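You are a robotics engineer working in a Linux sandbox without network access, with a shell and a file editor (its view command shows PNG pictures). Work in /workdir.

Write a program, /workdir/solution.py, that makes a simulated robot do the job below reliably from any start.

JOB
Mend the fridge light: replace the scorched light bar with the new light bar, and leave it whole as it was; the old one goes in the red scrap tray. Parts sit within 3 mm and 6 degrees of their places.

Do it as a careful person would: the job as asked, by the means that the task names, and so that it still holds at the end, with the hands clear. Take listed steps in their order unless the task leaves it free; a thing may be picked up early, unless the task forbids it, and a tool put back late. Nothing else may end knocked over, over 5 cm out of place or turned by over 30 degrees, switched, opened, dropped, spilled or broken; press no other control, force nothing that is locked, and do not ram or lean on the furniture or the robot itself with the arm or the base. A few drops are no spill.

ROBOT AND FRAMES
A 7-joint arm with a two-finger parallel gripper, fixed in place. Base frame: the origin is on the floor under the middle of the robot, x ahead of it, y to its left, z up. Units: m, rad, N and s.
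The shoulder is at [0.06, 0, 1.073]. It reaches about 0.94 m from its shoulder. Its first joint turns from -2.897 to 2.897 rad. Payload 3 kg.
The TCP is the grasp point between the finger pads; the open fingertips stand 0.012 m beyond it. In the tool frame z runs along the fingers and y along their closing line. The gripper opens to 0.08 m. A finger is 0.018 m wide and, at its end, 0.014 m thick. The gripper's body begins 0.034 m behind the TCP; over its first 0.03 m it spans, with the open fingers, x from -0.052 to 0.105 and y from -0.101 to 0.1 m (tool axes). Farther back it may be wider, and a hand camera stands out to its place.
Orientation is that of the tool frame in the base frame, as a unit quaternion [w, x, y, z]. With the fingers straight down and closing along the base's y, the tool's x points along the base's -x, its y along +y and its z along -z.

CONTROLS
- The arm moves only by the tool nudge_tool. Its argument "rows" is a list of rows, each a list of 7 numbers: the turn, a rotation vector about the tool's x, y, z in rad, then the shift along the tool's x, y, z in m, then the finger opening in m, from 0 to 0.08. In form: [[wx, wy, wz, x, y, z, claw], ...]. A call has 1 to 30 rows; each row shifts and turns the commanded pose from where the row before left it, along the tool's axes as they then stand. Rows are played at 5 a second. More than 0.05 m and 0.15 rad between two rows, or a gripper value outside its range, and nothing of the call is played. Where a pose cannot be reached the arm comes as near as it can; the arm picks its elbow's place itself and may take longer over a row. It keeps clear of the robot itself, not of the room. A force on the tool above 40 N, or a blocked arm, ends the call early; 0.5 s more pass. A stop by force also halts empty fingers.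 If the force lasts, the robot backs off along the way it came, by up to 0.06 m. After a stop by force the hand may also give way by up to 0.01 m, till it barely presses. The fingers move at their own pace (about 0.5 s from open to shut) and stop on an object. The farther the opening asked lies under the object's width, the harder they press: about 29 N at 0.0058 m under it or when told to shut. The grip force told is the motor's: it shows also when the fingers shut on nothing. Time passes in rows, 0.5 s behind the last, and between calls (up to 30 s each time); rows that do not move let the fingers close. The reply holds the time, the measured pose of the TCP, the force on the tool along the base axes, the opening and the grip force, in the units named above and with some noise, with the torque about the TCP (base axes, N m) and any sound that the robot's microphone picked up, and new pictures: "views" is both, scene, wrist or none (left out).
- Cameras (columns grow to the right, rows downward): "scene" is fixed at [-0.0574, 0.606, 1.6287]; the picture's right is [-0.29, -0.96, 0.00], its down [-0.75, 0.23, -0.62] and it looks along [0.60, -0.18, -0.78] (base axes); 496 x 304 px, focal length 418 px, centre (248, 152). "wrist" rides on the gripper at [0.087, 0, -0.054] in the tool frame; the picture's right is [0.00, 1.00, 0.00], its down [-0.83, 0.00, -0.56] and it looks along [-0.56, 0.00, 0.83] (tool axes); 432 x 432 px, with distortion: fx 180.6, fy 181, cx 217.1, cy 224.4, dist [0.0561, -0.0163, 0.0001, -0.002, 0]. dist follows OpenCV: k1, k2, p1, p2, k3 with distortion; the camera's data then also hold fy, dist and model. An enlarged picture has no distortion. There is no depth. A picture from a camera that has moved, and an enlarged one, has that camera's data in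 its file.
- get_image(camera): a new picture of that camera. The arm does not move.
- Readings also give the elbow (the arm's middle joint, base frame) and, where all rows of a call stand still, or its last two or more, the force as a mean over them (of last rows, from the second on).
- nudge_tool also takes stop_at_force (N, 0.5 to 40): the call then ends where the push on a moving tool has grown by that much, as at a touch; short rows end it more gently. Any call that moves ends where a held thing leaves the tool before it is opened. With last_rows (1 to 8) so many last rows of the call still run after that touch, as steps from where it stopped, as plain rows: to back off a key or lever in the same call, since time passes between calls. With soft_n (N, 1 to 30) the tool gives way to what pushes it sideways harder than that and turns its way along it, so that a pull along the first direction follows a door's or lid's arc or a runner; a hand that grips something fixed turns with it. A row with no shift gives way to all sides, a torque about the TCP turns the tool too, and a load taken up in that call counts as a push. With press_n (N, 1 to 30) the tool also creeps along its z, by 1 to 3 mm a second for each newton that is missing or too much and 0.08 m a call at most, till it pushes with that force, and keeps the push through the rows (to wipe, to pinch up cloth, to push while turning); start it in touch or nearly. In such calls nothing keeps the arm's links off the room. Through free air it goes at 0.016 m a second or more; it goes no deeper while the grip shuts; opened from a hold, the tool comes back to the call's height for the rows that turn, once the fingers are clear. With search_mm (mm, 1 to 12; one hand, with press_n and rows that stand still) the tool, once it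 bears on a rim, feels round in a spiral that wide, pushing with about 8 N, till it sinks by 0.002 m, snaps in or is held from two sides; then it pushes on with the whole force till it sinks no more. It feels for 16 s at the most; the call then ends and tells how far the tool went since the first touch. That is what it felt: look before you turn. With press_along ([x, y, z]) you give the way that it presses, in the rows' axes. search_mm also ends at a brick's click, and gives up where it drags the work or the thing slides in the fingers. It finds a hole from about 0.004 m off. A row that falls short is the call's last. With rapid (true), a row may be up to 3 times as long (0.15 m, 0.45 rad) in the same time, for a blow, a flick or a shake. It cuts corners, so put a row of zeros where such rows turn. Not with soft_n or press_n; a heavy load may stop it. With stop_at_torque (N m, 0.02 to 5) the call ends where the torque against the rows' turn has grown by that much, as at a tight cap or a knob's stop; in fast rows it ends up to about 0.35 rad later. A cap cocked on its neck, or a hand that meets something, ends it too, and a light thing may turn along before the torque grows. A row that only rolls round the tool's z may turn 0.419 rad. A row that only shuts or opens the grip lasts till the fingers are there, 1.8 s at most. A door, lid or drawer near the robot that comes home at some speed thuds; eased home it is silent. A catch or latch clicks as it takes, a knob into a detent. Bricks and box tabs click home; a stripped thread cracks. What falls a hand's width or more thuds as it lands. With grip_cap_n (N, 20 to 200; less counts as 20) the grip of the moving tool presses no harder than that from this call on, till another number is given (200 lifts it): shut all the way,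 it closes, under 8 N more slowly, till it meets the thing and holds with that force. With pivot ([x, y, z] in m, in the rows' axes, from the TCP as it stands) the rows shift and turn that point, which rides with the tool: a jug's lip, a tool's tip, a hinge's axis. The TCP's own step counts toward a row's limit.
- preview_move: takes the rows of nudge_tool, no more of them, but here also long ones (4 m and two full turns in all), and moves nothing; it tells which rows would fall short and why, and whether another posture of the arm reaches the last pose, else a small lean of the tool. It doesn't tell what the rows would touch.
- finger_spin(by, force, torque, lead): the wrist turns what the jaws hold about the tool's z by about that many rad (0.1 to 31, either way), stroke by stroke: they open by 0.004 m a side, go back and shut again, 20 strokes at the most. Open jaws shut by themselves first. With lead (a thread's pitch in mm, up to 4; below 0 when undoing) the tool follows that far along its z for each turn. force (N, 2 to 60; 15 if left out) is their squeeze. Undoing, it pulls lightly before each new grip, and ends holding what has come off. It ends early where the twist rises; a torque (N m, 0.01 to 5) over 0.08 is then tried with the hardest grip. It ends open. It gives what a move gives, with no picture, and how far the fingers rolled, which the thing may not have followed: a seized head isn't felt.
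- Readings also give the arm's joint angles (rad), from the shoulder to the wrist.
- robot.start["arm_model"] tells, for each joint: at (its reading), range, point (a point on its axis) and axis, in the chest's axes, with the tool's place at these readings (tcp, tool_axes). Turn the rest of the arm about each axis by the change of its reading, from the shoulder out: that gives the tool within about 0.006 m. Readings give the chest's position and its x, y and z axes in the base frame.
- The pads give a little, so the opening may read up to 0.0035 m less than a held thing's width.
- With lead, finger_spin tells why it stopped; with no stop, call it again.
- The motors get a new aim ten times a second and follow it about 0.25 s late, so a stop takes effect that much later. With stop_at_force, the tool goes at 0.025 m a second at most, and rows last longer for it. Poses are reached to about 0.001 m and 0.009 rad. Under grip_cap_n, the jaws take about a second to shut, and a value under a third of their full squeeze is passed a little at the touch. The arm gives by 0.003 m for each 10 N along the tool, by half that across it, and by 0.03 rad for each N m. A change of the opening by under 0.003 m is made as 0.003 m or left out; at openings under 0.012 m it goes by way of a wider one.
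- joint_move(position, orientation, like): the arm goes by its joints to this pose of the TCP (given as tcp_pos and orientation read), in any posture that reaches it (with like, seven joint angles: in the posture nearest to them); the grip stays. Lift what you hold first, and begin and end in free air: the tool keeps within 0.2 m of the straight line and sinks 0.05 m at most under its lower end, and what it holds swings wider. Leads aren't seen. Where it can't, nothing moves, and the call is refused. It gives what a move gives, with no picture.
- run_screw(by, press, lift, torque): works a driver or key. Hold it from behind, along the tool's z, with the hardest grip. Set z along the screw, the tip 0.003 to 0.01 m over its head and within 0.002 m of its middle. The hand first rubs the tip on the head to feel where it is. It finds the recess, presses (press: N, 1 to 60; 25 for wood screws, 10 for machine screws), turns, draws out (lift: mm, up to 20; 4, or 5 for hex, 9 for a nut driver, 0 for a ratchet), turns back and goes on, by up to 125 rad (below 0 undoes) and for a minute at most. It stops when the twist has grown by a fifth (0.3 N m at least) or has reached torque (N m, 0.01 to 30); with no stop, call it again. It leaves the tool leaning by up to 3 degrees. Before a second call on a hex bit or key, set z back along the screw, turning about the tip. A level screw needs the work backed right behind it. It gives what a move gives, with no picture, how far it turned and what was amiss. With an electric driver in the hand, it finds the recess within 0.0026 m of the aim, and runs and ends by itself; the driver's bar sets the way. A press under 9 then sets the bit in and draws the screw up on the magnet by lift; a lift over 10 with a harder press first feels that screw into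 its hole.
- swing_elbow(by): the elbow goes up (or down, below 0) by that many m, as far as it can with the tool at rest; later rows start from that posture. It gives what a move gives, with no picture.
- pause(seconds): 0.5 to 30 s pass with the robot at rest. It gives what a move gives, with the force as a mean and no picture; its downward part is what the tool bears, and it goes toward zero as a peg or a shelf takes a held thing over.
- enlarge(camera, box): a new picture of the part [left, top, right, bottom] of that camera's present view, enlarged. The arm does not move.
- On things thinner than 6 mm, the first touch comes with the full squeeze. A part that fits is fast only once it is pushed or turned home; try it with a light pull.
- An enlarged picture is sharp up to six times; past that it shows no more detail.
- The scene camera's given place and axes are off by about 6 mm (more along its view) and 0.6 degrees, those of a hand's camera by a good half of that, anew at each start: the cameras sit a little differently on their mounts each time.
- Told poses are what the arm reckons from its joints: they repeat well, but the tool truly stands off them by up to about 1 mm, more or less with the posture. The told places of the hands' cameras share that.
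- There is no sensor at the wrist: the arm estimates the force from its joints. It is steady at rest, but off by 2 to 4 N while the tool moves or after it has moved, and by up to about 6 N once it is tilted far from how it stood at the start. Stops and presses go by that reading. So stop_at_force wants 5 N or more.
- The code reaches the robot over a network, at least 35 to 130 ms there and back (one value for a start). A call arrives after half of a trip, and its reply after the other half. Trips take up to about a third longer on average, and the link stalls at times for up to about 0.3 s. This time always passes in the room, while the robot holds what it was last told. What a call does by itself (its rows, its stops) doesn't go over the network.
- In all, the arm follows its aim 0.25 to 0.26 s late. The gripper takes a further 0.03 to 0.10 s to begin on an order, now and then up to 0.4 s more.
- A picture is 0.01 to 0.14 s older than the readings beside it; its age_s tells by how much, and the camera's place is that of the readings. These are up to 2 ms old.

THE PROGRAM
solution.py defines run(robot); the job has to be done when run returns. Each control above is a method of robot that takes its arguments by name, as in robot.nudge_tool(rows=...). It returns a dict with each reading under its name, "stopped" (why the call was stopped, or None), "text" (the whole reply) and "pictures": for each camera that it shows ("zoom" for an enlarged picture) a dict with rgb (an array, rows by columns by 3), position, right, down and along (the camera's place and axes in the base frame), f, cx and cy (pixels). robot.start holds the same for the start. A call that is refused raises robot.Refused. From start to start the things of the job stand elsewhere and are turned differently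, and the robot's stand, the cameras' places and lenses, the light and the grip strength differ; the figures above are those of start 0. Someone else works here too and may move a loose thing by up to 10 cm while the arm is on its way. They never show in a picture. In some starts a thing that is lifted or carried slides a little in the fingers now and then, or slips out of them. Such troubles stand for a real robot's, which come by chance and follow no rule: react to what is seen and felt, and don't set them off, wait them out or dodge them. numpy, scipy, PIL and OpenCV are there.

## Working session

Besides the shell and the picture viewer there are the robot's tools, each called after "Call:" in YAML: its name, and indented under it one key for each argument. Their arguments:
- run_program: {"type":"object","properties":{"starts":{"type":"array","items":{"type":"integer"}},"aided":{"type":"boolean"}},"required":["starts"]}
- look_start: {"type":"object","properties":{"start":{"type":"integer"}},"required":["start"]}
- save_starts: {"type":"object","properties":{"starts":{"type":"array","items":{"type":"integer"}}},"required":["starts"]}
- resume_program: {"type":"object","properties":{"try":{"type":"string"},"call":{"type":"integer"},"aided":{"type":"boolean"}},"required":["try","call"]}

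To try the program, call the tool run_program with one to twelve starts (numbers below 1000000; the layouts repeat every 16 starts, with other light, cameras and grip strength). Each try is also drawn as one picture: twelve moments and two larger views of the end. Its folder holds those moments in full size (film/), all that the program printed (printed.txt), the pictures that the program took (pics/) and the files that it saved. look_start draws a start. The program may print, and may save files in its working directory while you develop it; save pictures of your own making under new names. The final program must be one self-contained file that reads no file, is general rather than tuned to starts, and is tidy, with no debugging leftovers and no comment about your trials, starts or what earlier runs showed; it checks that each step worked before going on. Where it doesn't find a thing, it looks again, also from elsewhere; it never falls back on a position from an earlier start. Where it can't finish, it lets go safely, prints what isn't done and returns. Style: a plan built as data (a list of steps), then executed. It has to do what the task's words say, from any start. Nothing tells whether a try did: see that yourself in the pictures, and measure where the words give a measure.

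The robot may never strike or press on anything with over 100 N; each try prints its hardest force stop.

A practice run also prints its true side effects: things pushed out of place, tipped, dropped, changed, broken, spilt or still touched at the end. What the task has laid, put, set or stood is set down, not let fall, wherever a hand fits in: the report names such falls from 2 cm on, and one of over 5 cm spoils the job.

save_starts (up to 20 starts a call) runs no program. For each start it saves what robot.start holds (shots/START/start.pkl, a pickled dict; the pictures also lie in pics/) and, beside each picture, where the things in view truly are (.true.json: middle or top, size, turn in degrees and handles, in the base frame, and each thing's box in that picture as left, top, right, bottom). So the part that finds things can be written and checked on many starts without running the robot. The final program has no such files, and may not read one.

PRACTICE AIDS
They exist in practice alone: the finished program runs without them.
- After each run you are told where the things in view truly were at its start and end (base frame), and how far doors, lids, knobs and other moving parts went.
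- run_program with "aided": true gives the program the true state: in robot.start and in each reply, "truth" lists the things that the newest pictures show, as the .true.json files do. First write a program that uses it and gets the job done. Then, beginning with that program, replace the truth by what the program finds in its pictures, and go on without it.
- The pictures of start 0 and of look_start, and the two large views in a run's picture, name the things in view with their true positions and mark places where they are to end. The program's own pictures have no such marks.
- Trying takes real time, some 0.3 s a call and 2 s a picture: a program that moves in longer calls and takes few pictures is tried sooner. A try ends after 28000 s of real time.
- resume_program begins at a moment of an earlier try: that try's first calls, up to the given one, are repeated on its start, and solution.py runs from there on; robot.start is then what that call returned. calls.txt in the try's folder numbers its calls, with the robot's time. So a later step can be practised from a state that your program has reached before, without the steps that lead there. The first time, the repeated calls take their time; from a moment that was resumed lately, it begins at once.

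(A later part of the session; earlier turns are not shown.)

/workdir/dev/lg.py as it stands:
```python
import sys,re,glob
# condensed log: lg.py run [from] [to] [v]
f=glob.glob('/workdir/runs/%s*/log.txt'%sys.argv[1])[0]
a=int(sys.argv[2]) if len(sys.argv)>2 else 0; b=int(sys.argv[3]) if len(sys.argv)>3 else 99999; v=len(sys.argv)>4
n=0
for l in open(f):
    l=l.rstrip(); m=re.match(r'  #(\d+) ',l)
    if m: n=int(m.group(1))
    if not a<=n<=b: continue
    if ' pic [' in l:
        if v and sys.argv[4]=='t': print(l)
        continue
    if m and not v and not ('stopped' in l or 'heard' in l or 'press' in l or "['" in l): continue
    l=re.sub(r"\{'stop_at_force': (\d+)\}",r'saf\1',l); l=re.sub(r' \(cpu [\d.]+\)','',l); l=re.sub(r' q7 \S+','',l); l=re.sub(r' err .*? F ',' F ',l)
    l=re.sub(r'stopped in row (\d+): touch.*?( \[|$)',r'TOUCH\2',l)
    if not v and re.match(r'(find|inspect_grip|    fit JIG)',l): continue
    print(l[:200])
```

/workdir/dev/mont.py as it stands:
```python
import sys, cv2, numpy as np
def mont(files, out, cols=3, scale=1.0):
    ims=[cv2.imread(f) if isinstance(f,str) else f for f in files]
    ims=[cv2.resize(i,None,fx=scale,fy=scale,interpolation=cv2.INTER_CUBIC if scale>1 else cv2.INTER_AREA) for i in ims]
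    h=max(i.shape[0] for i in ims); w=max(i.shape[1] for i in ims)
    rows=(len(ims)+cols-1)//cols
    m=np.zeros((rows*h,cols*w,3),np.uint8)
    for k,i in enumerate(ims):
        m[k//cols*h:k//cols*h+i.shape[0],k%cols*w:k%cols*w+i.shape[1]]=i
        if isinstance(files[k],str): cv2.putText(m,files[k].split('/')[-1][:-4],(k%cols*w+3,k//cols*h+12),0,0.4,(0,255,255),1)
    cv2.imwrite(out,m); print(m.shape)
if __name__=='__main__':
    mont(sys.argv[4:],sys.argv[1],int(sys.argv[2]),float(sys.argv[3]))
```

View /workdir/runs/051_start1106/film.png

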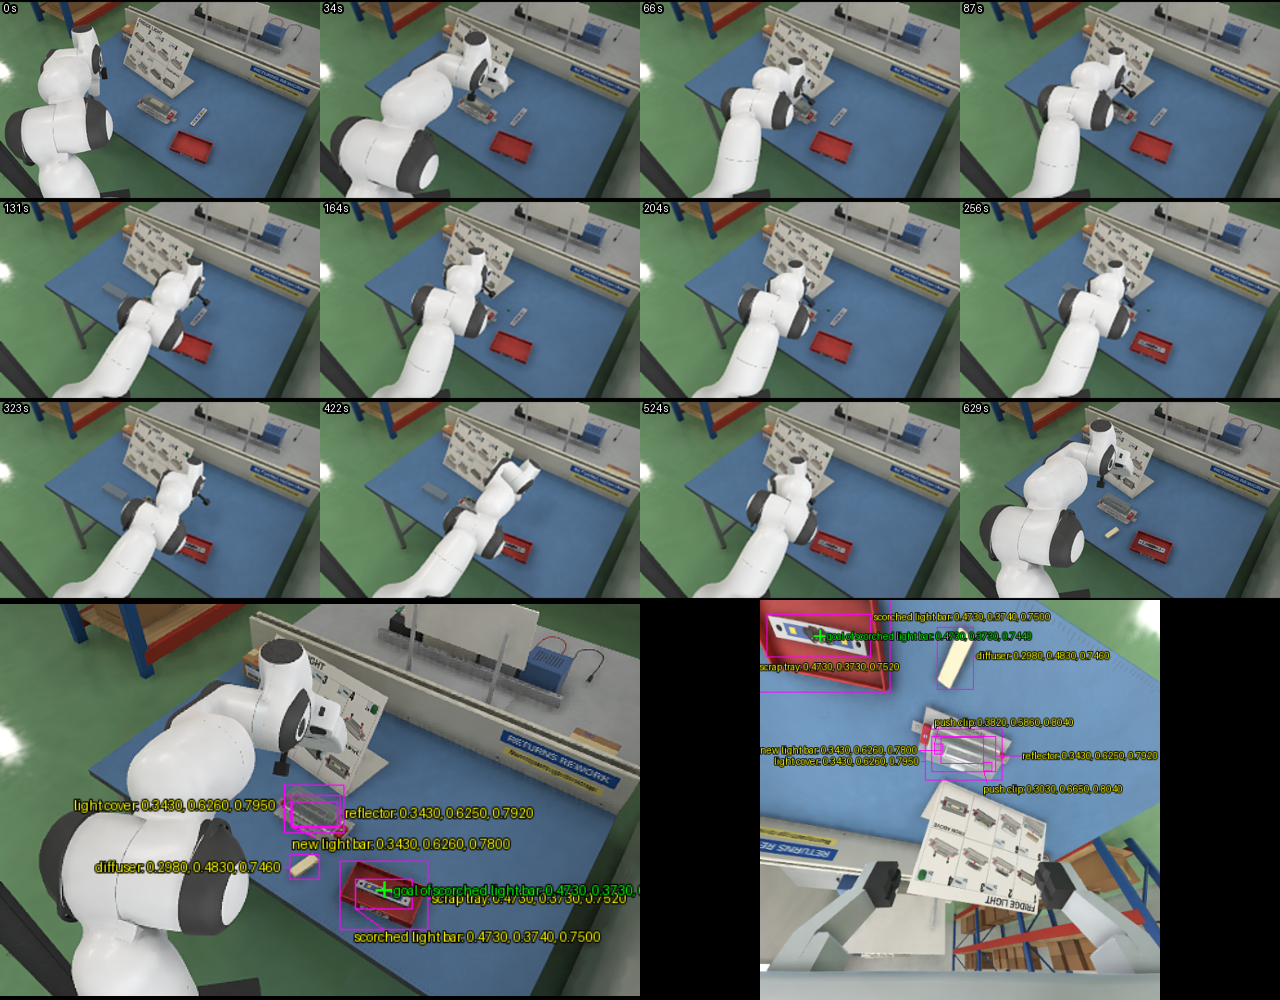

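```bash
cd /workdir; python3 dev/lg.py 051_start1106 0 60 | cut -c1-170 | head -30; ls runs/051_start1106/fit/*.jpg | grep COVER; for r in runs/051*; do grep -m1 -A3 "^inspect_grip" $r/log.txt | grep "fit \|grip -\|grip [0-9]" | tr '\n' ' ' | cut -c1-200; echo; done
```

```text
hunt
    matches white [[0.859, 0.298, 0.88, -0.93]]
    fit LEAFLET sup 0.70  at 306.8 869.8 740.0 | -0 0 -928  moved 13.1 1.1 -0.0 | -0 0 3
    matches white [[0.369, 0.333, 0.642, 2.3], [0.239, 0.481, 0.775, 0.3], [0.239, 0.306, 0.66, 1.7], [0.235, 0.331, 0.63, 2.9], [0.211, 0.476, 0.782, 0.9], [0.185, 0.288
    fit COVERED_JIG sup 0.88  at 334.5 627.5 744.6 | 1 -0 2358  moved -11.8 8.6 4.6 | 0 -1 58
calibrate
  #12 t26.6 n12 saf6 at 0.4 0.2 83.7 | -0 -4 -3  F [-0.6, -0.1, 3.1] w19.8/20 g0 TOUCH
   correction -3.6 -0.3 4.3 | -1 -5 -5 jig 341.5 626.6 739.7 | -0 0 -780
    matches white [[0.894, 0.308, 0.869, -0.907]]
    fit LEAFLET sup 1.00  at -187.9 147.3 0.0 | -0 0 -142  moved 6.8 -0.3 0.0 | -0 0 -15
    matches white [[0.906, 0.306, 0.869, -0.91]]
    fit LEAFLET sup 0.67  at -187.3 148.0 0.0 | 0 0 -141  moved 8.4 1.6 0.0 | 0 0 -12
    matches white [[0.426, 0.75, 0.919, -0.757]]
hunt
    matches white [[0.888, 0.308, 0.869, -0.907]]
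    fit LEAFLET sup 0.83  at -187.7 147.6 0.0 | -0 0 -142  moved 7.2 0.0 0.0 | -0 0 -16
    matches red [[0.763, 0.474, 0.375, 2.5], [0.355, 0.474, 0.377, 3.1], [0.326, 0.474, 0.377, 1.9], [0.208, 0.479, 0.38, 0.5], [0.188, 0.449, 0.395, 1.1], [0.128, 0.531,
    fit TRAY sup 0.80  at 270.5 -85.9 -0.8 | -1 0 -2945  moved 0.5 -0.5 -0.8 | -0 -1 58
    matches white [[0.297, 0.551, 0.545, 0.8], [0.215, 0.284, 0.707, 1.0], [0.184, 0.394, 0.59, 1.1], [0.169, 0.381, 0.59, 0.1], [0.16, 0.299, 0.682, 0.4], [0.155, 0.434,
    fit NEW_BAR sup 0.81  at 206.4 89.3 -0.1 | 0 -0 1550  moved 0.2 0.2 -0.1 | -0 -0 -30
move cover bench
    fit COVER sup 1.00  at -0.7 -0.0 34.0 | -0 0 -1  moved -0.7 0.0 0.0 | -0 0 -1
pick cover
KEYS ['stopped', 'text', 't', 'tcp_pos', 'orientation', 'force', 'wrist_torque', 'width', 'grip_force', 'joint angles', 'elbow', "joints allow a turn about the tool's z o
  #29 t68.2 n6  at -0.4 -0.0 82.8 | -0 -4 -1  F [-1.6, -0.2, -0.6] w50.5/0 g0  ['heard: pop']
   grip 0.1 -0.0 32.1 | 0 -4 -0
lay
    fit COVER sup 0.45  at -248.6 -38.0 42.8 | 3 -10 -2  moved 1.9 -0.5 -8.8 | 0 -14 0
    fit COVER sup 0.97  at -248.9 -34.4 40.3 | 83 -11 -1  moved 1.6 3.1 -11.3 | 80 -15 1
   grip -0.9 0.4 43.5 | -80 10 -1
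runs/051_start1106/fit/003_2_COVERED_JIG.jpg
runs/051_start1106/fit/025_9_COVER.jpg
runs/051_start1106/fit/034_10_COVER.jpg
runs/051_start1106/fit/034_11_COVER.jpg
runs/051_start1106/fit/040_12_COVER.jpg
runs/051_start1106/fit/229_73_COVER.jpg
runs/051_start1106/fit/237_74_COVER.jpg
runs/051_start1106/fit/237_75_COVER.jpg
runs/051_start1106/fit/246_76_COVER.jpg
runs/051_start1106/fit/254_77_COVER.jpg
runs/051_start1106/fit/265_78_COVER.jpg
runs/051_start1106/fit/265_79_COVER.jpg
runs/051_start1106/fit/271_80_COVER.jpg
runs/051_start1106/fit/271_81_UPTURNED_COVER.jpg
runs/051_start1106/fit/271_82_LYING_COVER.jpg
runs/051_start1106/fit/274_83_COVER.jpg
runs/051_start1106/fit/276_84_COVER.jpg
runs/051_start1106/fit/284_85_COVER.jpg
runs/051_start1106/fit/284_86_COVER.jpg
runs/051_start1106/fit/293_87_COVER.jpg
runs/051_start1106/fit/300_89_COVER.jpg
    fit COVER sup 1.00  at -112.4 -112.8 52.4 | 0 3 -1  moved 0.0 0.1 0.1 | 0 1 0    grip -0.5 -0.1 31.6 | -0 2 -0 

    fit COVER sup 0.88  at 238.2 49.1 52.5 | -1 -4 -4  moved 1.3 0.3 0.4 | -0 -3 0    grip -0.4 -0.3 31.8 | 0 4 -0 

    fit COVER sup 0.97  at -112.7 -112.5 52.0 | -3 -1 0  moved 0.0 0.3 -0.4 | -0 -4 0    grip 0.2 -0.3 32.7 | 0 5 -0 

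    fit COVER sup 0.99  at -249.5 -24.6 52.0 | 2 2 0  moved 0.2 0.2 0.5 | 0 4 0    grip -0.9 -0.2 32.1 | -0 -5 -0 

    fit COVER sup 1.00  at -234.3 -50.0 53.3 | -1 -1 -0  moved 3.2 0.2 1.8 | -0 -0 0    grip -2.4 -0.2 30.4 | -0 -2 -0 

    fit COVER sup 0.99  at 275.4 25.1 52.4 | -0 2 1  moved 1.1 -0.3 0.5 | 0 0 0    grip -1.2 0.3 31.4 | -0 -0 -0 

    fit COVER sup 0.45  at -248.6 -38.0 42.8 | 3 -10 -2  moved 1.9 -0.5 -8.8 | 0 -14 0     fit COVER sup 0.97  at -248.9 -34.4 40.3 | 83 -11 -1  moved 1.6 3.1 -11.3 | 80 -15 1 

    fit COVER sup 0.97  at 1.0 -136.8 51.9 | -3 8 0  moved 0.3 0.2 0.1 | -0 8 -0    grip -0.7 -0.2 31.6 | 0 -8 0 

    fit COVER sup 1.00  at -111.5 -113.0 52.1 | 1 -2 -2  moved 0.2 0.5 0.8 | -0 1 0    grip -0.6 -0.5 30.7 | 0 -2 -0 

    fit COVER sup 0.98  at 188.3 150.0 52.1 | -2 -0 -3  moved 0.4 -0.1 0.4 | -0 3 -0    grip -0.8 0.1 32.0 | 0 -4 0 

    fit COVER sup 1.00  at 113.0 124.9 53.2 | -2 2 1  moved 1.1 0.3 1.0 | 0 3 0    grip -1.6 -0.3 31.5 | -0 -3 -0 

    fit COVER sup 1.00  at 87.3 137.4 52.6 | 2 -2 2  moved 0.7 -0.3 0.8 | 0 4 -0    grip -1.1 0.3 31.1 | -0 -1 0 
```

```bash
cd /workdir; cat dev/src/b_models.py
```

```text
# ---------------------------------------------------------------- the things and the hand

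# How a colour changes across an edge, outside to inside: weights of R, G, B and |R - B|.
PALE, WARM, RED = (0, 0, 0, -1), (1, 0, -1, 0), (1, -1, 0, 0)
GREEN, BLUE, CREAM = (-0.5, 1, -0.5, 0), (-1, 0, 1, 0), (1, 0, -0.72, 0)
DARK, ANY = (-0.33, -0.33, -0.33, 0), (0, 0, 0, 0)

# Surface colours, whatever their brightness: blueness, greenness and how far they may be off.
HUES = {"bench": (0.29, 0, 0.14), "white": (0, 0, 0.14), "haze": (0.08, 0, 0.11),
        "red": (-0.48, -0.29, 0.3), "green": (0.2, 0.33, 0.2), "cream": (-0.12, 0.04, 0.11)}


class Shape:
    """Convex solids, seen by their outlines, and flat marks on them, each with its edge tint."""

    def __init__(self, solids, marks=()):
        pieces = [*solids, *marks]
        self.corners = np.vstack([points for points, _ in pieces])
        ends = np.cumsum([len(points) for points, _ in pieces])
        spans = [(np.arange(end - len(points), end), tint)
                 for (points, tint), end in zip(pieces, ends)]
        self.solids, self.marks = spans[:len(solids)], spans[len(solids):]


@dataclass(eq=False)
class Kind:
    """A sort of thing. Its frame lies in the middle of its underside, with x along it."""
    size: tuple            # length, width, height
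    shape: Shape
    sketch: list           # its look from above: (hue, outline), painted in this order
    bulk: list = None      # the solids to keep clear of, if not just its box
    grip_z: float = 0.0    # height of the TCP over its underside in a plain grasp
    opening: float = 0.0   # finger opening to take it with
    snaps: bool = False    # a push fit
    round: bool = False    # alike from all sides
    postures: list = None  # the ways in which it may come to lie after a fall
    # Only for a toppled thing:
    lie: np.ndarray = None  # the pose of the upright thing's frame in this one
    righted: "Kind" = None  # what a quarter turn about its y makes of it, its x going up
    grip_x: float = 0.0     # where along it to take it for that turn
    headings: int = 1       # how many headings to try in looking for it

    def __post_init__(self):
        length, width, height = self.size
        self.postures = self.postures or [self]
        self.lie = np.eye(4) if self.lie is None else self.lie
        self.box = block(length, width, 0, height)
        self.bulk = self.bulk or [self.box]
        self.bounds = [faces(solid) for solid in self.bulk]
        self.skin = grid(span(-length / 2, length / 2, 0.012),
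                         span(-width / 2, width / 2, 0.012), (0, height))


def toppled(kind, turn, righted=None, **changes):
    """A kind as it lies after a turn, to be taken near the edge over which it will be righted."""
    box = moved(pose(turn=turn), kind.box)
    lie = pose((*-box.mean(0)[:2], -box[:, 2].min()), turn)
    length, width, height = size = tuple(np.ptp(box, axis=0))
    low = height < 0.05  # else it may show against the room instead of the bench
    shape = Shape([(moved(lie, kind.shape.corners[index]), tint if tint and low else ANY)
                   for index, tint in kind.shape.solids])
    grip = {"grip_x": max(length / 2 - 0.015, 0.017 - length / 2) if righted else 0.0,
            "grip_z": max(height - 0.015, 0.017), "opening": kind.opening + width - kind.size[1]}
    return replace(kind, size=size, shape=shape, bulk=None, lie=lie, righted=righted,
                   **{**grip, **changes})


def on_bench(hue, length, width, z):
    """The sketch of a plain thing, seen at about the height z, with bench all round it."""
    off = 0.009 + 0.6 * z
    return [(hue, rect(length, width, z)),
            *[("bench", rect(length, 0.012, z, y=side * (width / 2 + off))) for side in (1, -1)],
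            *[("bench", rect(0.012, width, z, x=side * (length / 2 + off))) for side in (1, -1)]]


def top_outline(length, width, height, tint):
    """The shape of a see-through box, of which only the top shows well."""
    return Shape([(block(length, width, height - 0.0015, height - 0.0005), tint)])


def light_bar(leds):
    """A light bar with bright LEDs at these places along it."""
    solids = [(block(0.132, 0.024, 0, 0.012), PALE),
              *[(block(0.008, 0.007, 0.0123, 0.0137, x), WARM) for x in leds]]
    marks = [(rect(0.094, 0.014, 0.0124), BLUE),
             *[(ring(0.0037, 0.012, x, 12), DARK) for x in PINS]]
    return Kind((0.132, 0.024, 0.012), Shape(solids, marks),
                on_bench("white", 0.132, 0.024, 0.008), grip_z=0.0168, opening=0.038)


PINS, PIN_TOP = (0.056, -0.056), 0.064
NEW_BAR = light_bar(leds=(-0.036, -0.012, 0.012, 0.036))
SCORCHED_BAR = light_bar(leds=(-0.036, 0.036))
REFLECTOR_FENCE = [*[block(0.003, 0.033, 0.01, 0.013, x) for x in (-0.04, 0.04)],
                   *[block(0.083, 0.003, 0.01, 0.013) + (0, y, 0) for y in (-0.015, 0.015)]]
REFLECTOR_RIMS = [rect(0.136, 0.0338, 0.01), rect(0.096, 0.016, 0.01),
                  *[ring(0.0037, 0.01, x, 12) for x in PINS]]
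REFLECTOR = Kind(
    (0.136, 0.034, 0.013),
    Shape([(solid, None) for solid in (block(0.136, 0.034, 0, 0.01), *REFLECTOR_FENCE)],
          [(rim, ANY) for rim in (*REFLECTOR_RIMS, rect(0.083, 0.033, 0.013))]),
    on_bench("white", 0.136, 0.034, 0.01), grip_z=0.0145, opening=0.054)
CLIP_BODY = np.vstack([ring(0.008, 0), ring(0.008, 0.0125), ring(0.0066, 0.0146)])
CLIP = Kind(
    (0.016, 0.016, 0.0146), Shape([(CLIP_BODY, GREEN)]),
    [("green", ring(0.008, 0.008)), *[("not green", rect(0.012, 0.012, 0.008, x, y))
                                      for x, y in grid((-0.017, 0.017), (-0.017, 0.017))]],
    grip_z=0.015, opening=0.036, snaps=True, round=True)
DIFFUSER = Kind(
    (0.076, 0.026, 0.013), Shape([(block(0.0764, 0.0262, 0, 0.0133, bevel=0.002), CREAM)]),
    on_bench("cream", 0.076, 0.026, 0.008), grip_z=0.017, opening=0.046)
COVER = Kind(
    (0.1545, 0.0503, 0.042), top_outline(0.1545, 0.0503, 0.042, PALE),
    on_bench("haze", 0.16, 0.056, 0.03), grip_z=0.032, opening=0.074, snaps=True)
TRAY = Kind(
    (0.18, 0.11, 0.024), Shape([(block(0.18, 0.11, 0, 0.024), RED)]),
    on_bench("red", 0.18, 0.11, 0.018),
    bulk=[block(0.006, 0.11, 0, 0.024, x) for x in (-0.087, 0.087)]
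    + [block(0.18, 0.006, 0, 0.024) + (0, y, 0) for y in (-0.052, 0.052)])
TRAY_FLOOR = (0.168, 0.098, 0.004)
JIG_SOLIDS = [(block(0.2, 0.1, 0, 0.0125, bevel=0.002), PALE),
              (block(0.244, 0.024, 0, 0.004), PALE), (block(0.164, 0.06, 0.012, 0.034), None),
              *[(block(0.018, 0.04, 0.0125, 0.028, x, 0.0015), RED) for x in (-0.089, 0.089)]]
JIG = Kind(
    (0.244, 0.1, 0.076), Shape(JIG_SOLIDS), on_bench("white", 0.2, 0.1, 0.02),
    bulk=[block(0.2, 0.1, 0, 0.0125), block(0.244, 0.024, 0, 0.007),
          block(0.196, 0.04, 0, 0.028), block(0.164, 0.06, 0, 0.036),
          *[block(0.005, 0.005, 0, PIN_TOP, x) for x in PINS]])
COVERED_JIG = replace(JIG, shape=Shape([*JIG_SOLIDS, (block(0.1545, 0.0503, 0.034, 0.0757), PALE)]))
# The leaflet's frame lies in its front edge, from which it leans back over its foot.
LEAFLET_RUNGS = [rect(0.42, 0.002, z, y=0.001 + 0.553 * z) for z in (0, 0.08, 0.265)]
LEAFLET = Kind(
    (0.42, 0.2, 0.265),
    Shape([(np.vstack(LEAFLET_RUNGS[:2]), PALE), (np.vstack(LEAFLET_RUNGS[1:]), None),
           (block(0.42, 0.19, 0, 0.002) + (0, 0.105, 0), PALE)]),
    [("white", rect(0.4, 0.03, 0, y=0.022)),
     *[("bench", rect(0.1, 0.02, 0, x, -0.016)) for x in (-0.15, -0.05, 0.05, 0.15)],
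     *[("bench", rect(0.03, 0.03, 0, x)) for x in (-0.235, 0.235)]],
    bulk=[np.vstack([*LEAFLET_RUNGS, rect(0.42, 0.002, 0, y=0.2)])])

# Toppled parts are righted a quarter turn at a time; a long one is stood on its end on the way.
ON_ITS_END, ON_ITS_BACK, ON_ITS_SIDE = (0, np.pi / 2, 0), (0, np.pi, 0), (np.pi / 2, 0, 0)
LYING_CLIP = toppled(CLIP, ON_ITS_END, CLIP, grip_x=0, grip_z=0.014, round=False, headings=12)
UPTURNED_CLIP = toppled(CLIP, ON_ITS_BACK, LYING_CLIP, grip_x=0, grip_z=0.015)
CLIP.postures += [UPTURNED_CLIP, LYING_CLIP]
for long_part in (NEW_BAR, REFLECTOR, DIFFUSER, COVER, SCORCHED_BAR):
    standing = None if long_part is SCORCHED_BAR else toppled(long_part, ON_ITS_END, long_part)
    long_part.postures += [toppled(long_part, ON_ITS_SIDE, standing, headings=2)]
    if long_part is not DIFFUSER:
        long_part.postures.insert(1, toppled(long_part, ON_ITS_BACK, standing))
_, UPTURNED_REFLECTOR, LYING_REFLECTOR = REFLECTOR.postures  # upright faces mirror the bench
LYING_REFLECTOR.shape = Shape([(block(0.136, 0.01, 0.033, 0.034) + (0, 0.0015, 0), PALE),
                               (block(0.083, 0.003, 0.0325, 0.0335) - (0, 0.005, 0), PALE)])
UPTURNED_REFLECTOR.shape = Shape([(UPTURNED_REFLECTOR.box, None)],
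                                 [(rim + (0, 0, 0.003), ANY) for rim in REFLECTOR_RIMS])
_, UPTURNED_COVER, LYING_COVER = COVER.postures
LYING_COVER.grip_x, LYING_COVER.grip_z = 0.07, 0.043  # its open side offers only a corner
UPTURNED_COVER.shape = Shape([(UPTURNED_COVER.box, PALE)])
for posture, tint in ((LYING_COVER, PALE), (LYING_COVER.righted, ANY)):
    posture.shape = top_outline(*posture.size, tint)

# The light's parts from the bottom up, and their seats in the jig's frame.
SEATS = {
    "scorched bar": (SCORCHED_BAR, (0, 0, 0.034)),
    "new bar": (NEW_BAR, (0, 0, 0.034)),
    "reflector": (REFLECTOR, (0, 0, 0.046)),
    "first clip": (CLIP, (PINS[0], 0, 0.056)),
    "second clip": (CLIP, (PINS[1], 0, 0.056)),
    "diffuser": (DIFFUSER, (0, 0, 0.056)),
    "cover": (COVER, (0, 0, 0.034)),
}

FINGERTIP = 0.0126  # how far the fingers stand beyond the TCP
WIDE_OPEN = 0.08
HAND_BODY = np.vstack(
    [grid(span(-0.035, 0.035, 0.014), span(-0.101, 0.101, 0.014), [-0.034]),
     grid(span(-0.052, 0.105, 0.014), span(-0.05, 0.05, 0.014), [-0.034]),
     grid((-0.03, 0, 0.03), (-0.102, 0.102), span(-0.094, -0.046, 0.012)),
     grid((-0.053, 0.11), span(-0.05, 0.05, 0.017), span(-0.082, -0.046, 0.012))]
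    + [ring(0.065, z, corners=10) for z in (-0.12, -0.17, -0.22, -0.27)])


def fingers(opening):
    """The solids of both fingers in the tool's frame: for each its tip and its shank."""
    tip = grid((-0.009, 0.009), (0, 0.014), (-0.006, FINGERTIP))
    shank = np.vstack([grid((-0.01, 0.01), (0.004, 0.015), [-0.006]),
                       grid((-0.011, 0.011), (0.006, 0.028), [-0.034])])
    return [(solid + (0, opening / 2, 0)) * (1, side, 1)
            for solid in (tip, shank) for side in (1, -1)]


def hand_points(opening):
    """Points all over the hand, in the tool's frame."""
    tips = grid(span(-0.009, 0.009, 0.005), opening / 2 + span(0, 0.014, 0.005), [FINGERTIP])
    return np.vstack([tips, tips * (1, -1, 1), *fingers(opening), HAND_BODY])
```

```bash
cd /workdir; cat dev/src/c_vision.py
```

```text
# ---------------------------------------------------------------- seeing

def camera_pose(picture):
    axes = np.array([picture[axis] for axis in ("right", "down", "along")]).T
    return pose(picture["position"], Rotation.from_matrix(axes).as_rotvec())


def hues_of(rgb):
    """Blueness and greenness, whatever the brightness."""
    r, g, b = np.moveaxis(rgb + 4.0, -1, 0)
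    return (b - r) / (b + r), (2 * g - r - b) / (2 * g + r + b)


def white_balance(rgb):
    """Channel gains that give the bench, the picture's one large blue area, its own hue."""
    smooth = cv2.blur(rgb.astype(np.float32), (5, 5))
    blueness = hues_of(smooth)[0]
    bench = np.median(smooth[abs(blueness - np.percentile(blueness, 92)) < 0.05], axis=0)
    gains = np.array([1 - HUES["bench"][0], 1, 1 + HUES["bench"][0]]) / (bench + 4)
    return (gains * (160 + 4)).astype(np.float32)


class View:
    """A picture without distortion, its camera's pose, and the solids that hide parts of it."""

    def __init__(self, picture, gains, correction=np.eye(4)):
        self.rgb = picture["rgb"].astype(np.float32) * gains
        self.size = np.array(self.rgb.shape[1::-1])
        self.focal = picture["f"]
        self.centre = np.array([picture["cx"], picture["cy"]]) - 0.5
        self.camera = camera_pose(picture) @ correction
        self.tool = None
        self.hand = []
        smooth = cv2.GaussianBlur(self.rgb, (0, 0), 0.8)
        self.channels = np.dstack([smooth, abs(smooth[..., 0] - smooth[..., 2])])

    def pixels(self, points):
        """Where points given in the camera's frame show."""
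        return self.focal * points[..., :2] / np.maximum(points[..., 2:], 1e-3) + self.centre

    def screens(self, solids):
        """The faces, in the camera's frame, of the hand and of these solids."""
        return [faces(moved(inv(self.camera), solid)) for solid in [*self.hand, *solids]]


class Chart:
    """A view laid out flat, as seen from straight above, on the level through a middle point."""

    def __init__(self, view, middle, half, cell=0.0025):
        self.origin, self.cell = np.array(middle) - (half, half, 0), cell
        x, y = np.meshgrid(*[np.arange(0, 2 * half, cell)] * 2)
        points = moved(inv(view.camera), self.origin + np.dstack([x, y, 0 * x]))
        at = view.pixels(points).astype(np.float32)
        shown = np.ones(view.rgb.shape[:2], np.uint8)
        for solid in view.hand:
            outline = view.pixels(moved(inv(view.camera), solid)).clip(-9999, 9999)
            cv2.fillConvexPoly(shown, cv2.convexHull(outline.astype(np.int32)), 0)
        shown = cv2.erode(shown, np.ones((5, 5), np.uint8))
        self.seen = cv2.remap(shown, at, None, cv2.INTER_NEAREST) > 0
        self.hues = hues_of(cv2.remap(view.channels[..., :3], at, None, cv2.INTER_LINEAR))

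    def likeness(self, hue, unseen=0.4):
        """How much each cell looks like a hue, from 0 to 1."""
        blueness, greenness, spread = HUES[hue.split()[-1]]
        alike = np.exp(-(np.hypot(self.hues[0] - blueness, self.hues[1] - greenness) / spread) ** 2)
        alike = 1 - alike if hue.startswith("not") else alike
        return np.where(self.seen, alike, unseen).astype(np.float32)

    def matches(self, sketch, turns, count=4):
        """The (score, x, y, heading) of the places that look most like the sketch."""
        maps = {hue: self.likeness(hue) for hue, _ in sketch}
        half = int(max(norm(outline[:, :2], axis=1).max() for _, outline in sketch) / self.cell) + 1
        peaks = []
        for turn in turns:
            layers = np.full((2 * half + 1,) * 2, -1, np.int32)
            for k, (_, outline) in enumerate(sketch):
                corners = moved(pose(turn=(0, 0, turn)), outline)[:, :2] / self.cell + half
                cv2.fillConvexPoly(layers, np.round(corners * 16).astype(np.int32), k, shift=4)
            score = 1.0
            for k, (hue, _) in enumerate(sketch):
                kernel = (layers == k).astype(np.float32)
                share = cv2.filter2D(maps[hue], -1, kernel / kernel.sum(),
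                                     borderType=cv2.BORDER_CONSTANT).clip(0)
                score = score * (np.sqrt(0.05 + 0.95 * share) if k else share ** 2)
            for _ in range(count):
                _, best, _, cell = cv2.minMaxLoc(score)
                peaks.append((best, *(self.origin[:2] + self.cell * np.array(cell)), turn))
                cv2.circle(score, cell, half * 2 // 3, 0, -1)
        found, apart = [], 0.6 * half * self.cell
        for score, x, y, turn in sorted(peaks, reverse=True):
            if all(np.hypot(x - u, y - v) > apart or abs(np.sin(turn - other)) > 0.5
                   for _, u, v, other in found):
                found.append((score, x, y, turn))
        return found[:count]


class BenchMap:
    """Where the bench has been seen to be bare, in any of the views so far."""

    def __init__(self, middle):
        self.middle = middle
        self.origin = self.cell = self.distances = None
        self.bare = np.uint8(0)

    def add(self, view):
        chart = Chart(view, self.middle, 0.6)
        self.origin, self.cell = chart.origin, chart.cell
        self.bare = self.bare | (chart.likeness("bench", unseen=0) > 0.3)
        whole = cv2.morphologyEx(self.bare, cv2.MORPH_CLOSE, np.ones((75, 75)))
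        self.distances = self.cell * np.dstack(
            [cv2.distanceTransform(area, cv2.DIST_L2, 3) for area in (self.bare, whole)])

    def room(self, points):
        """How far these points are from all that is not bare bench, and from the bench's edge."""
        index = np.round((points - self.origin)[:, :2] / self.cell).astype(int)
        columns, rows = index.clip(0, len(self.bare) - 1).T
        return self.distances[rows, columns].T


def ray_hits(planes, points, margin):
    """Whether the lines of sight through the points meet a solid, and whether before them."""
    along, gap = points @ planes[:, :3].T, margin - planes[:, 3]
    depth = gap / np.where(abs(along) < 1e-12, 1e-12, along)
    near = np.where(along < 0, depth, 0).max(1)
    meets = near < np.where(along >= 0, depth, np.inf).min(1)
    return meets, meets & (near < 1)


def edge_samples(view, shape, corners, screens):
    """Points on a shape's visible edges: corner indices, place between them, normal and tint."""
    pixels = view.pixels(corners)
    hulls = [faces(corners[index]) for index, _ in shape.solids]
    loops = [(index[ConvexHull(pixels[index], qhull_options="QJ").vertices], tint, k)
             for k, (index, tint) in enumerate(shape.solids) if tint]
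    for index, tint in shape.marks:
        x, y = pixels[index].T
        if x @ np.roll(y, -1) < y @ np.roll(x, -1):
            loops.append((index[::-1], tint, None))
    found = [np.zeros((0, 9))]
    for first, tint, own in loops:
        second = np.roll(first, -1)
        length = norm(pixels[second] - pixels[first], axis=1)
        count = np.clip(length // 6, length > 1.5, 80).astype(int)
        t = np.concatenate([(np.arange(n) + 0.5) / max(n, 1) for n in count])
        i, j = np.repeat(first, count), np.repeat(second, count)
        t = t * corners[i, 2] / (t * corners[i, 2] + (1 - t) * corners[j, 2])
        points = corners[i] + t[:, None] * (corners[j] - corners[i])
        side = pixels[j] - pixels[i]
        normal = side[:, ::-1] * (1, -1) / norm(side, axis=1, keepdims=True)
        at = view.pixels(points)
        keep = ((at > 3) & (at < view.size - 4)).all(1) & (points[:, 2] > 0.01)
        nearby = [(planes, -0.0003) for k, planes in enumerate(hulls) if k != own]
        for planes, margin in nearby + [(planes, 0.001) for planes in screens]:
            if tint is PALE and own is not None:  # a pale outline shows only against the bench
                keep &= ~ray_hits(planes, points, 0.0007)[0]
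            else:
                keep &= ~ray_hits(planes, points, margin)[1]
        found.append(np.c_[i, j, t, normal, np.tile(tint, (len(t), 1))][keep])
    found = np.vstack(found)
    return *found[:, :2].T.astype(int), found[:, 2:3], found[:, 3:5], found[:, 5:]


def nearest_edges(view, at, normal, tint, reach):
    """How far along each normal the picture has an edge of that tint, and whether it has one."""
    offsets = np.arange(-np.ceil(reach) - 2, np.ceil(reach) + 2.1, 0.5)
    profile = 0
    for aside in (-2, 0, 2):
        middle = at + aside * normal[:, ::-1] * (-1, 1)
        line = middle[:, None] + offsets[:, None] * normal[:, None]
        profile = profile + cv2.remap(view.channels, line.astype(np.float32), None,
                                      cv2.INTER_LINEAR, borderMode=cv2.BORDER_REPLICATE) / 3
    step = profile[:, :-4] - profile[:, 4:]
    gain = np.where(tint.any(1)[:, None], np.einsum("nsc,nc->ns", step, tint),
                    norm(step[..., :3], axis=2) / 2)
    before, here, after, offsets = gain[:, :-2], gain[:, 1:-1], gain[:, 2:], offsets[3:-3]
    peaks = np.where((here >= before) & (here > after), here, 0)
    k = (peaks * np.exp(-0.7 * (offsets / reach) ** 2)).argmax(1)
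    pick = np.arange(len(k)), k
    bend = np.minimum(before[pick] - 2 * here[pick] + after[pick], -1e-6)
    between = np.clip((before[pick] - after[pick]) / bend, -1, 1) / 4
    return offsets[k] + between, peaks[pick] > 7


def fit_edges(sights, shape, slack, reach):
    """Parameters that lay a shape's edges on those of some pictures, and their support.

    A sight is a view, its screens, and the shape's pose in its camera for given parameters.
    Slack is how far each parameter may stray from zero, reach how far off an edge may be.
    Support is the share of the edges that agree, lessened if some parameter is not borne out.
    """
    slack = np.array(slack, float)
    x = np.zeros(len(slack))
    while True:
        columns = []
        for view, screens, place in sights:
            corners = moved(place(x), shape.corners)
            i, j, t, normal, tint = edge_samples(view, shape, corners, screens)
            if len(i) < 12:
                return x, 0.0
            points = shape.corners[i] + t * (shape.corners[j] - shape.corners[i])
            at = view.pixels(moved(place(x), points))
            slope = [((view.pixels(moved(place(x + 1e-6 * e), points)) - at) * normal).sum(1) / 1e-6
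                     for e in np.eye(len(x))]
            scale = view.focal / np.median(corners[i, 2])
            window = max(2.0, reach * scale)
            columns.append((np.array(slope).T, *nearest_edges(view, at, normal, tint, window),
                            np.full(len(i), window), np.full(len(i), max(1.3, 0.0004 * scale))))
        slope, offset, found, window, near = map(np.concatenate, zip(*columns))
        change = np.zeros(len(x))
        for softness in (0.6, 0.4, 0.25, 0.25):
            miss = (offset - slope @ change) / (softness * window)
            weight = found / (1 + miss ** 2) ** 2 / np.maximum(1, window / 3) ** 2
            change = np.linalg.solve(slope.T @ (slope * weight[:, None]) + np.diag(slack ** -2),
                                     slope.T @ (weight * offset) - x / slack ** 2)
        x = x + change
        if reach < 0.0006:
            agree, say = found & (abs(offset - slope @ change) < near), slope ** 2 + 1e-9
            return x, np.sqrt(agree.mean() * (agree @ say / say.sum(0)).min())
        reach *= 0.65


def fit_pose(views, kind, guesses, slack, reach, hidden_by=()):
    """The pose near one of the guesses at which a thing shows best in the views, and how well."""
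    screens, fits = [view.screens(hidden_by) for view in views], []
    if kind.round:
        slack = (*slack[:5], 1e-5)
    for guess in guesses:
        sights = [(view, planes, lambda x, T=inv(view.camera) @ guess: T @ pose(x[:3], x[3:]))
                  for view, planes in zip(views, screens)]
        x, support = fit_edges(sights, kind.shape, slack, reach)
        fits.append((guess @ pose(x[:3], x[3:]), support))
        if support > 0.95:
            break
    return max(fits, key=lambda fit: fit[1])


def tell_ends(view, kind, T):
    """A clip's kind and pose, put right by the dark bore that tells its foot from its head."""
    lying = kind is LYING_CLIP
    middle = inv(view.camera) @ T @ pose((0, 0, kind.size[2] / 2), (0, lying * np.pi / 2, 0))
    facing = -shift_of(middle) @ middle[:3, 2] / norm(shift_of(middle))
    if abs(facing) < 0.25:
        return kind, T
    end = np.sign(facing) * CLIP.size[2] / 2
    rings = [ring(radius, end) for radius in (0.0008, 0.0016, 0.0024, 0.0053)]
    at = view.pixels(moved(middle, rings)).astype(np.float32)
    *bore, rim = cv2.remap(view.rgb[..., 1], at, None, cv2.INTER_LINEAR)
    foot = np.percentile(bore, 15) < 0.88 * np.median(rim)
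    if lying:
        return kind, T @ pose(turn=(0, 0, np.pi * (foot == (facing > 0))))
    return UPTURNED_CLIP if foot else CLIP, T


def tell_faces(view, kind, T):
    """A reflector's kind and pose, put right by whether its fence shows across its two rails."""
    tops = {REFLECTOR: 0.01, UPTURNED_REFLECTOR: 0.013}
    if kind not in tops:
        return kind, T
    lines = (grid((0.04, -0.04), (0.011, -0.011), [tops[kind]])[:, None]
             + grid(span(-0.005, 0.005, 0.001), [0], [0]))
    at = view.pixels(moved(inv(view.camera) @ T, lines)).astype(np.float32)
    shade = cv2.remap(view.channels[..., 1], at, None, cv2.INTER_LINEAR) + 1
    fenced = np.median(abs(np.diff(shade, 2)).max(1) / shade.mean(1)) > 0.13
    told = REFLECTOR if fenced else UPTURNED_REFLECTOR
    return told, T @ pose((0, 0, tops[kind] - tops[told]))


def tell_rim(view, kind, T):
    """The cover's kind and pose, put right by whether bench shows just inside its long edges."""
    if kind is LYING_COVER:
        return kind, T
    lines = [grid(span(-0.06, 0.06, 0.01), [y], [kind.size[2]]) for y in (-0.0195, 0.0195)]
    at = view.pixels(moved(inv(view.camera) @ T, lines)).astype(np.float32)
    blueness, _ = hues_of(cv2.remap(view.channels[..., :3], at, None, cv2.INTER_LINEAR))
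    return UPTURNED_COVER if np.median(blueness, axis=1).max() > 0.18 else COVER, T


# For parts whose outline is alike either way up.
TELLERS = {CLIP: tell_ends, REFLECTOR: tell_faces, COVER: tell_rim}


def other_bar(view, kind, T):
    """Whether what was taken for one light bar is the other: the scorch hides its middle LEDs."""
    leds = grid((-0.036, 0.036, -0.012, 0.012), [0], [0.0137])
    at = view.pixels(moved(inv(view.camera) @ T, [leds])).astype(np.float32)
    red, _, blue, _ = cv2.remap(view.channels, at, None, cv2.INTER_LINEAR)[0].T
    outer, middle = (red - blue > 50).reshape(2, 2)
    return outer.all() and kind is (SCORCHED_BAR if middle.any() else NEW_BAR)


def edge_nearness(view, blur):
    """For each of eight directions, how near each pixel is to an edge that runs that way."""
    dx, dy = (cv2.Sobel(view.channels[..., :3], -1, *order) / 8 for order in ((1, 0), (0, 1)))
    steepest = np.hypot(dx, dy).argmax(2)[..., None]
    dx, dy = (np.take_along_axis(d, steepest, 2)[..., 0] for d in (dx, dy))
    maps = []
    for angle in np.arange(8) * np.pi / 8:
        aligned = np.sin(np.arctan2(dy, dx) - angle) ** 16 * np.tanh(np.hypot(dx, dy) / 4)
        widened = cv2.dilate(aligned.astype(np.float32), np.ones((blur, blur), np.uint8))
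        maps.append(np.pad(cv2.GaussianBlur(widened, (0, 0), blur / 2)[1:-1, 1:-1], 1))
    return np.array(maps)


def scour(views, kind, middle):
    """Guesses at where a long part lies round a pose, face up but maybe leaning on something."""
    loops = [rect(*kind.size), *[kind.shape.corners[index] for index, _ in kind.shape.marks]]
    dashes = np.array([(a + t * (b - a), a + (t + 0.01) * (b - a))
                       for loop in loops if len(loop) == 4
                       for a, b in zip(loop, np.roll(loop, -1, 0))
                       for t in span(0.15, 0.85, 0.2 if norm(b - a) > 0.06 else 0.7)])

    def scores(tries, maps):
        turns = Rotation.from_rotvec(tries[:, 3:]).as_matrix()
        points = dashes.reshape(-1, 3) @ turns.transpose(0, 2, 1) + tries[:, None, :3]
        total = 0
        for view, nearness in zip(views, maps):
            at = view.pixels(moved(inv(view.camera) @ middle, points))
            along = at[:, 1::2] - at[:, ::2]
            way = np.round(np.arctan2(along[..., 1], along[..., 0]) * 8 / np.pi).astype(int) % 8
            at = np.round(at[:, ::2]).clip(0, view.size - 1).astype(int)
            total = total + nearness[way, at[..., 1], at[..., 0]].mean(1)
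        return total

    noise = np.random.default_rng(0).standard_normal
    tries = noise((300000, 6)) * (0.07, 0.03, 0.022, 0.12, 0.2, 0.2)
    maps = [edge_nearness(view, 7) for view in views]
    score = np.concatenate([scores(batch, maps) for batch in np.split(tries, 60)])
    for blur, kept in ((5, 1500), (3, 500)):
        maps = [edge_nearness(view, blur) for view in views]
        tries = tries[np.argsort(-score)[:kept]]
        score = scores(tries, maps)
        for _ in range(40):
            others = tries + noise(tries.shape) * (1, 0.5, 0.7, 25, 12, 8) * blur * 0.0006
            other = scores(others, maps)
            tries[other > score], score = others[other > score], np.maximum(score, other)
    guesses = []
    for x in tries[np.argsort(-score)]:
        if all(abs((x - known) / (1, 1, 1, 50, 20, 20)).max() > 0.004 for known in guesses):
            guesses.append(x)
    return [middle @ pose(x[:3], x[3:]) for x in guesses[:25]]


class Eye:
    """The camera on the hand."""

    def __init__(self, robot, arm):
        self.robot, self.arm = robot, arm
        self.lens = robot.start["pictures"]["wrist"]
        self.mount = inv(arm.at) @ camera_pose(self.lens)
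        self.correction = np.eye(4)
        self.gains = None

    def shoot(self, points=None):
        """A new view, enlarged round the points if any are given."""
        size = len(self.lens["rgb"])
        box = [0, 0, size, size]
        if points is not None:
            local = moved(inv(self.arm.at @ self.mount @ self.correction), points)
            at = self.lens["f"] * local[:, :2] / np.maximum(local[:, 2:], 0.01)
            at = (at + (self.lens["cx"], self.lens["cy"])).clip(0, size)
            half = int(np.clip(np.ptp(at, axis=0).max() / 2 + 10, size / 12, size / 2))
            x, y = ((at.min(0) + at.max(0)) / 2).clip(half, size - half).astype(int).tolist()
            box = [x - half, y - half, x + half, y + half]
        picture = self.robot.enlarge(camera="wrist", box=box)["pictures"]["zoom"]
        if self.gains is None:
            self.gains = white_balance(picture["rgb"])
        view = View(picture, self.gains, self.correction)
        view.tool = camera_pose(picture) @ inv(self.mount)
        palm = block(0.026, 0.2, -0.06, -0.034)
        view.hand = [moved(view.tool, solid) for solid in (*fingers(self.arm.width), palm)]
        return view
```

```bash
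cd /workdir; f=runs/051_start1106/fit; python3 dev/mont.py pics/m1.png 3 0.6 $f/034_11_COVER.jpg $f/237_75_COVER.jpg $f/246_76_COVER.jpg $f/254_77_COVER.jpg $f/265_79_COVER.jpg $f/300_89_COVER.jpg; python3 dev/lg.py 051_start1106 254 265 v | cut -c1-220; python3 dev/lg.py 051_start1106 28 40 v | cut -c1-220
```

```text
(518, 777, 3)
    fit COVER sup 0.98  at -0.2 2.7 77.4 | 1 1 -3  moved -0.2 0.0 -0.1 | -0 5 0
   grip -0.3 -0.2 31.4 | -2 -2 -0
  #255 t545.0 n8 saf6 at 0.4 3.2 72.0 | -1 2 -5  F [-0.9, -0.3, 1.4] w50.4/0 g33
  #256 t545.8 n1 saf6 at 0.5 2.8 69.1 | -3 1 -5  F [0.0, 0.0, 1.7] w50.4/0 g33
  #257 t547.1 n6 saf6 at 0.2 2.8 69.0 | -3 1 -3  F [-0.2, -0.9, 3.4] w50.4/0 g33 TOUCH
  #258 t548.9 n6 {'press_n': 27} at 0.3 3.9 68.4 | -14 3 -3  F [-1.9, -5.7, 26.1] w50.4/0 g33
  #259 t550.6 n6 {'press_n': 30} at 0.1 4.3 68.0 | -12 4 -3  F [-0.1, -4.8, 30.4] w50.4/0 g33
  #260 t552.4 n6 {'press_n': 30} at 0.0 4.2 68.0 | -8 3 -3  F [0.5, -2.4, 30.6] w50.4/0 g33
  #261 t554.4 n7  at -0.2 2.3 93.6 | -0 -0 -3  F [0.3, -0.2, -0.7] w50.4/0 g33
!! Setback the cover does not go into its seat
move cover seat
lay
  #262 t556.7 n12  at 109.9 -41.1 112.0 | 52 73 39  F [-1.1, 0.1, 0.5] w50.4/0 g33 stopped in row 9: the force on the tool passed its limit at 44 N (the readings are from after the stop); the commande
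  #263 t557.8 n0 {'by': 0.2} at 108.4 -40.3 112.6 | 55 77 43  F [-0.7, 0.4, 1.9] w50.4/-1 g33  ['out of reach, approached as far as the arm can: row 1']
!! Setback the arm was stopped on its way
move cover seat
lay
  #264 t561.2 n14  at 155.2 131.1 89.8 | 55 77 43  F [-0.8, -0.2, 0.0] w50.4/0 g32
inspect_grip
    fit COVER sup 0.03  at 151.9 132.6 62.4 | 58 75 42  moved -0.7 -0.0 4.1 | 0 -2 0
    fit COVER sup 0.66  at 149.3 133.2 50.0 | 47 674 57  moved -2.4 -0.0 -8.5 | 4 598 -1
   grip -20.7 -0.0 34.2 | -6 -600 0
  #28 t66.4 n5  at -0.6 0.1 66.1 | -0 -4 -1  F [-0.4, -0.1, 1.3] w50.2/0 g33
KEYS ['stopped', 'text', 't', 'tcp_pos', 'orientation', 'force', 'wrist_torque', 'width', 'grip_force', 'joint angles', 'elbow', "joints allow a turn about the tool's z of", 'chest position', 'chest a
  #29 t68.2 n6  at -0.4 -0.0 82.8 | -0 -4 -1  F [-1.6, -0.2, -0.6] w50.5/0 g0  ['heard: pop']
  #30 t69.2 n2  at -0.4 -0.1 110.2 | -0 -4 -1  F [-0.3, -0.3, -1.9] w49.8/0 g32
   grip 0.1 -0.0 32.1 | 0 -4 -0
lay
  #31 t71.2 n6  at -1.8 -67.3 110.9 | -4 0 -1  F [-4.2, -2.9, 3.4] w50.5/0 g33
  #32 t74.0 n11  at -169.8 -63.7 109.8 | 2 1 -1  F [0.7, -0.7, 0.4] w50.5/0 g34
  #33 t76.6 n10  at -249.9 -37.7 83.7 | 2 1 -1  F [-0.4, -0.6, 1.9] w50.5/0 g33
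inspect_grip
    fit COVER sup 0.45  at -248.6 -38.0 42.8 | 3 -10 -2  moved 1.9 -0.5 -8.8 | 0 -14 0
    fit COVER sup 0.97  at -248.9 -34.4 40.3 | 83 -11 -1  moved 1.6 3.1 -11.3 | 80 -15 1
   grip -0.9 0.4 43.5 | -80 10 -1
  #35 t79.1 n8 saf6 at -250.6 -36.5 48.8 | -79 9 -2  F [0.3, -0.5, 2.4] w50.5/0 g33
  #36 t80.8 n7 saf6 at -251.6 -37.0 44.5 | -80 10 -2  F [1.2, -1.5, 4.0] w50.5/0 g33 TOUCH
  #37 t82.0 n2  at -251.5 -37.0 44.4 | -80 10 -2  F [0.6, -1.0, 1.6] w74.5/74 g0
  #38 t83.2 n3  at -250.6 -37.0 84.0 | -80 10 -2  F [1.9, -0.4, 0.9] w74.5/74 g0
  #39 t84.0 n1  at -250.7 -37.4 95.2 | -80 10 -2  F [0.8, 0.8, 0.6] w74.5/74 g0
    fit COVER sup 1.00  at -251.6 -49.0 0.3 | 0 2 11  moved -0.8 -11.7 0.3 | 0 2 12
move diffuser bench
find diffuser
```

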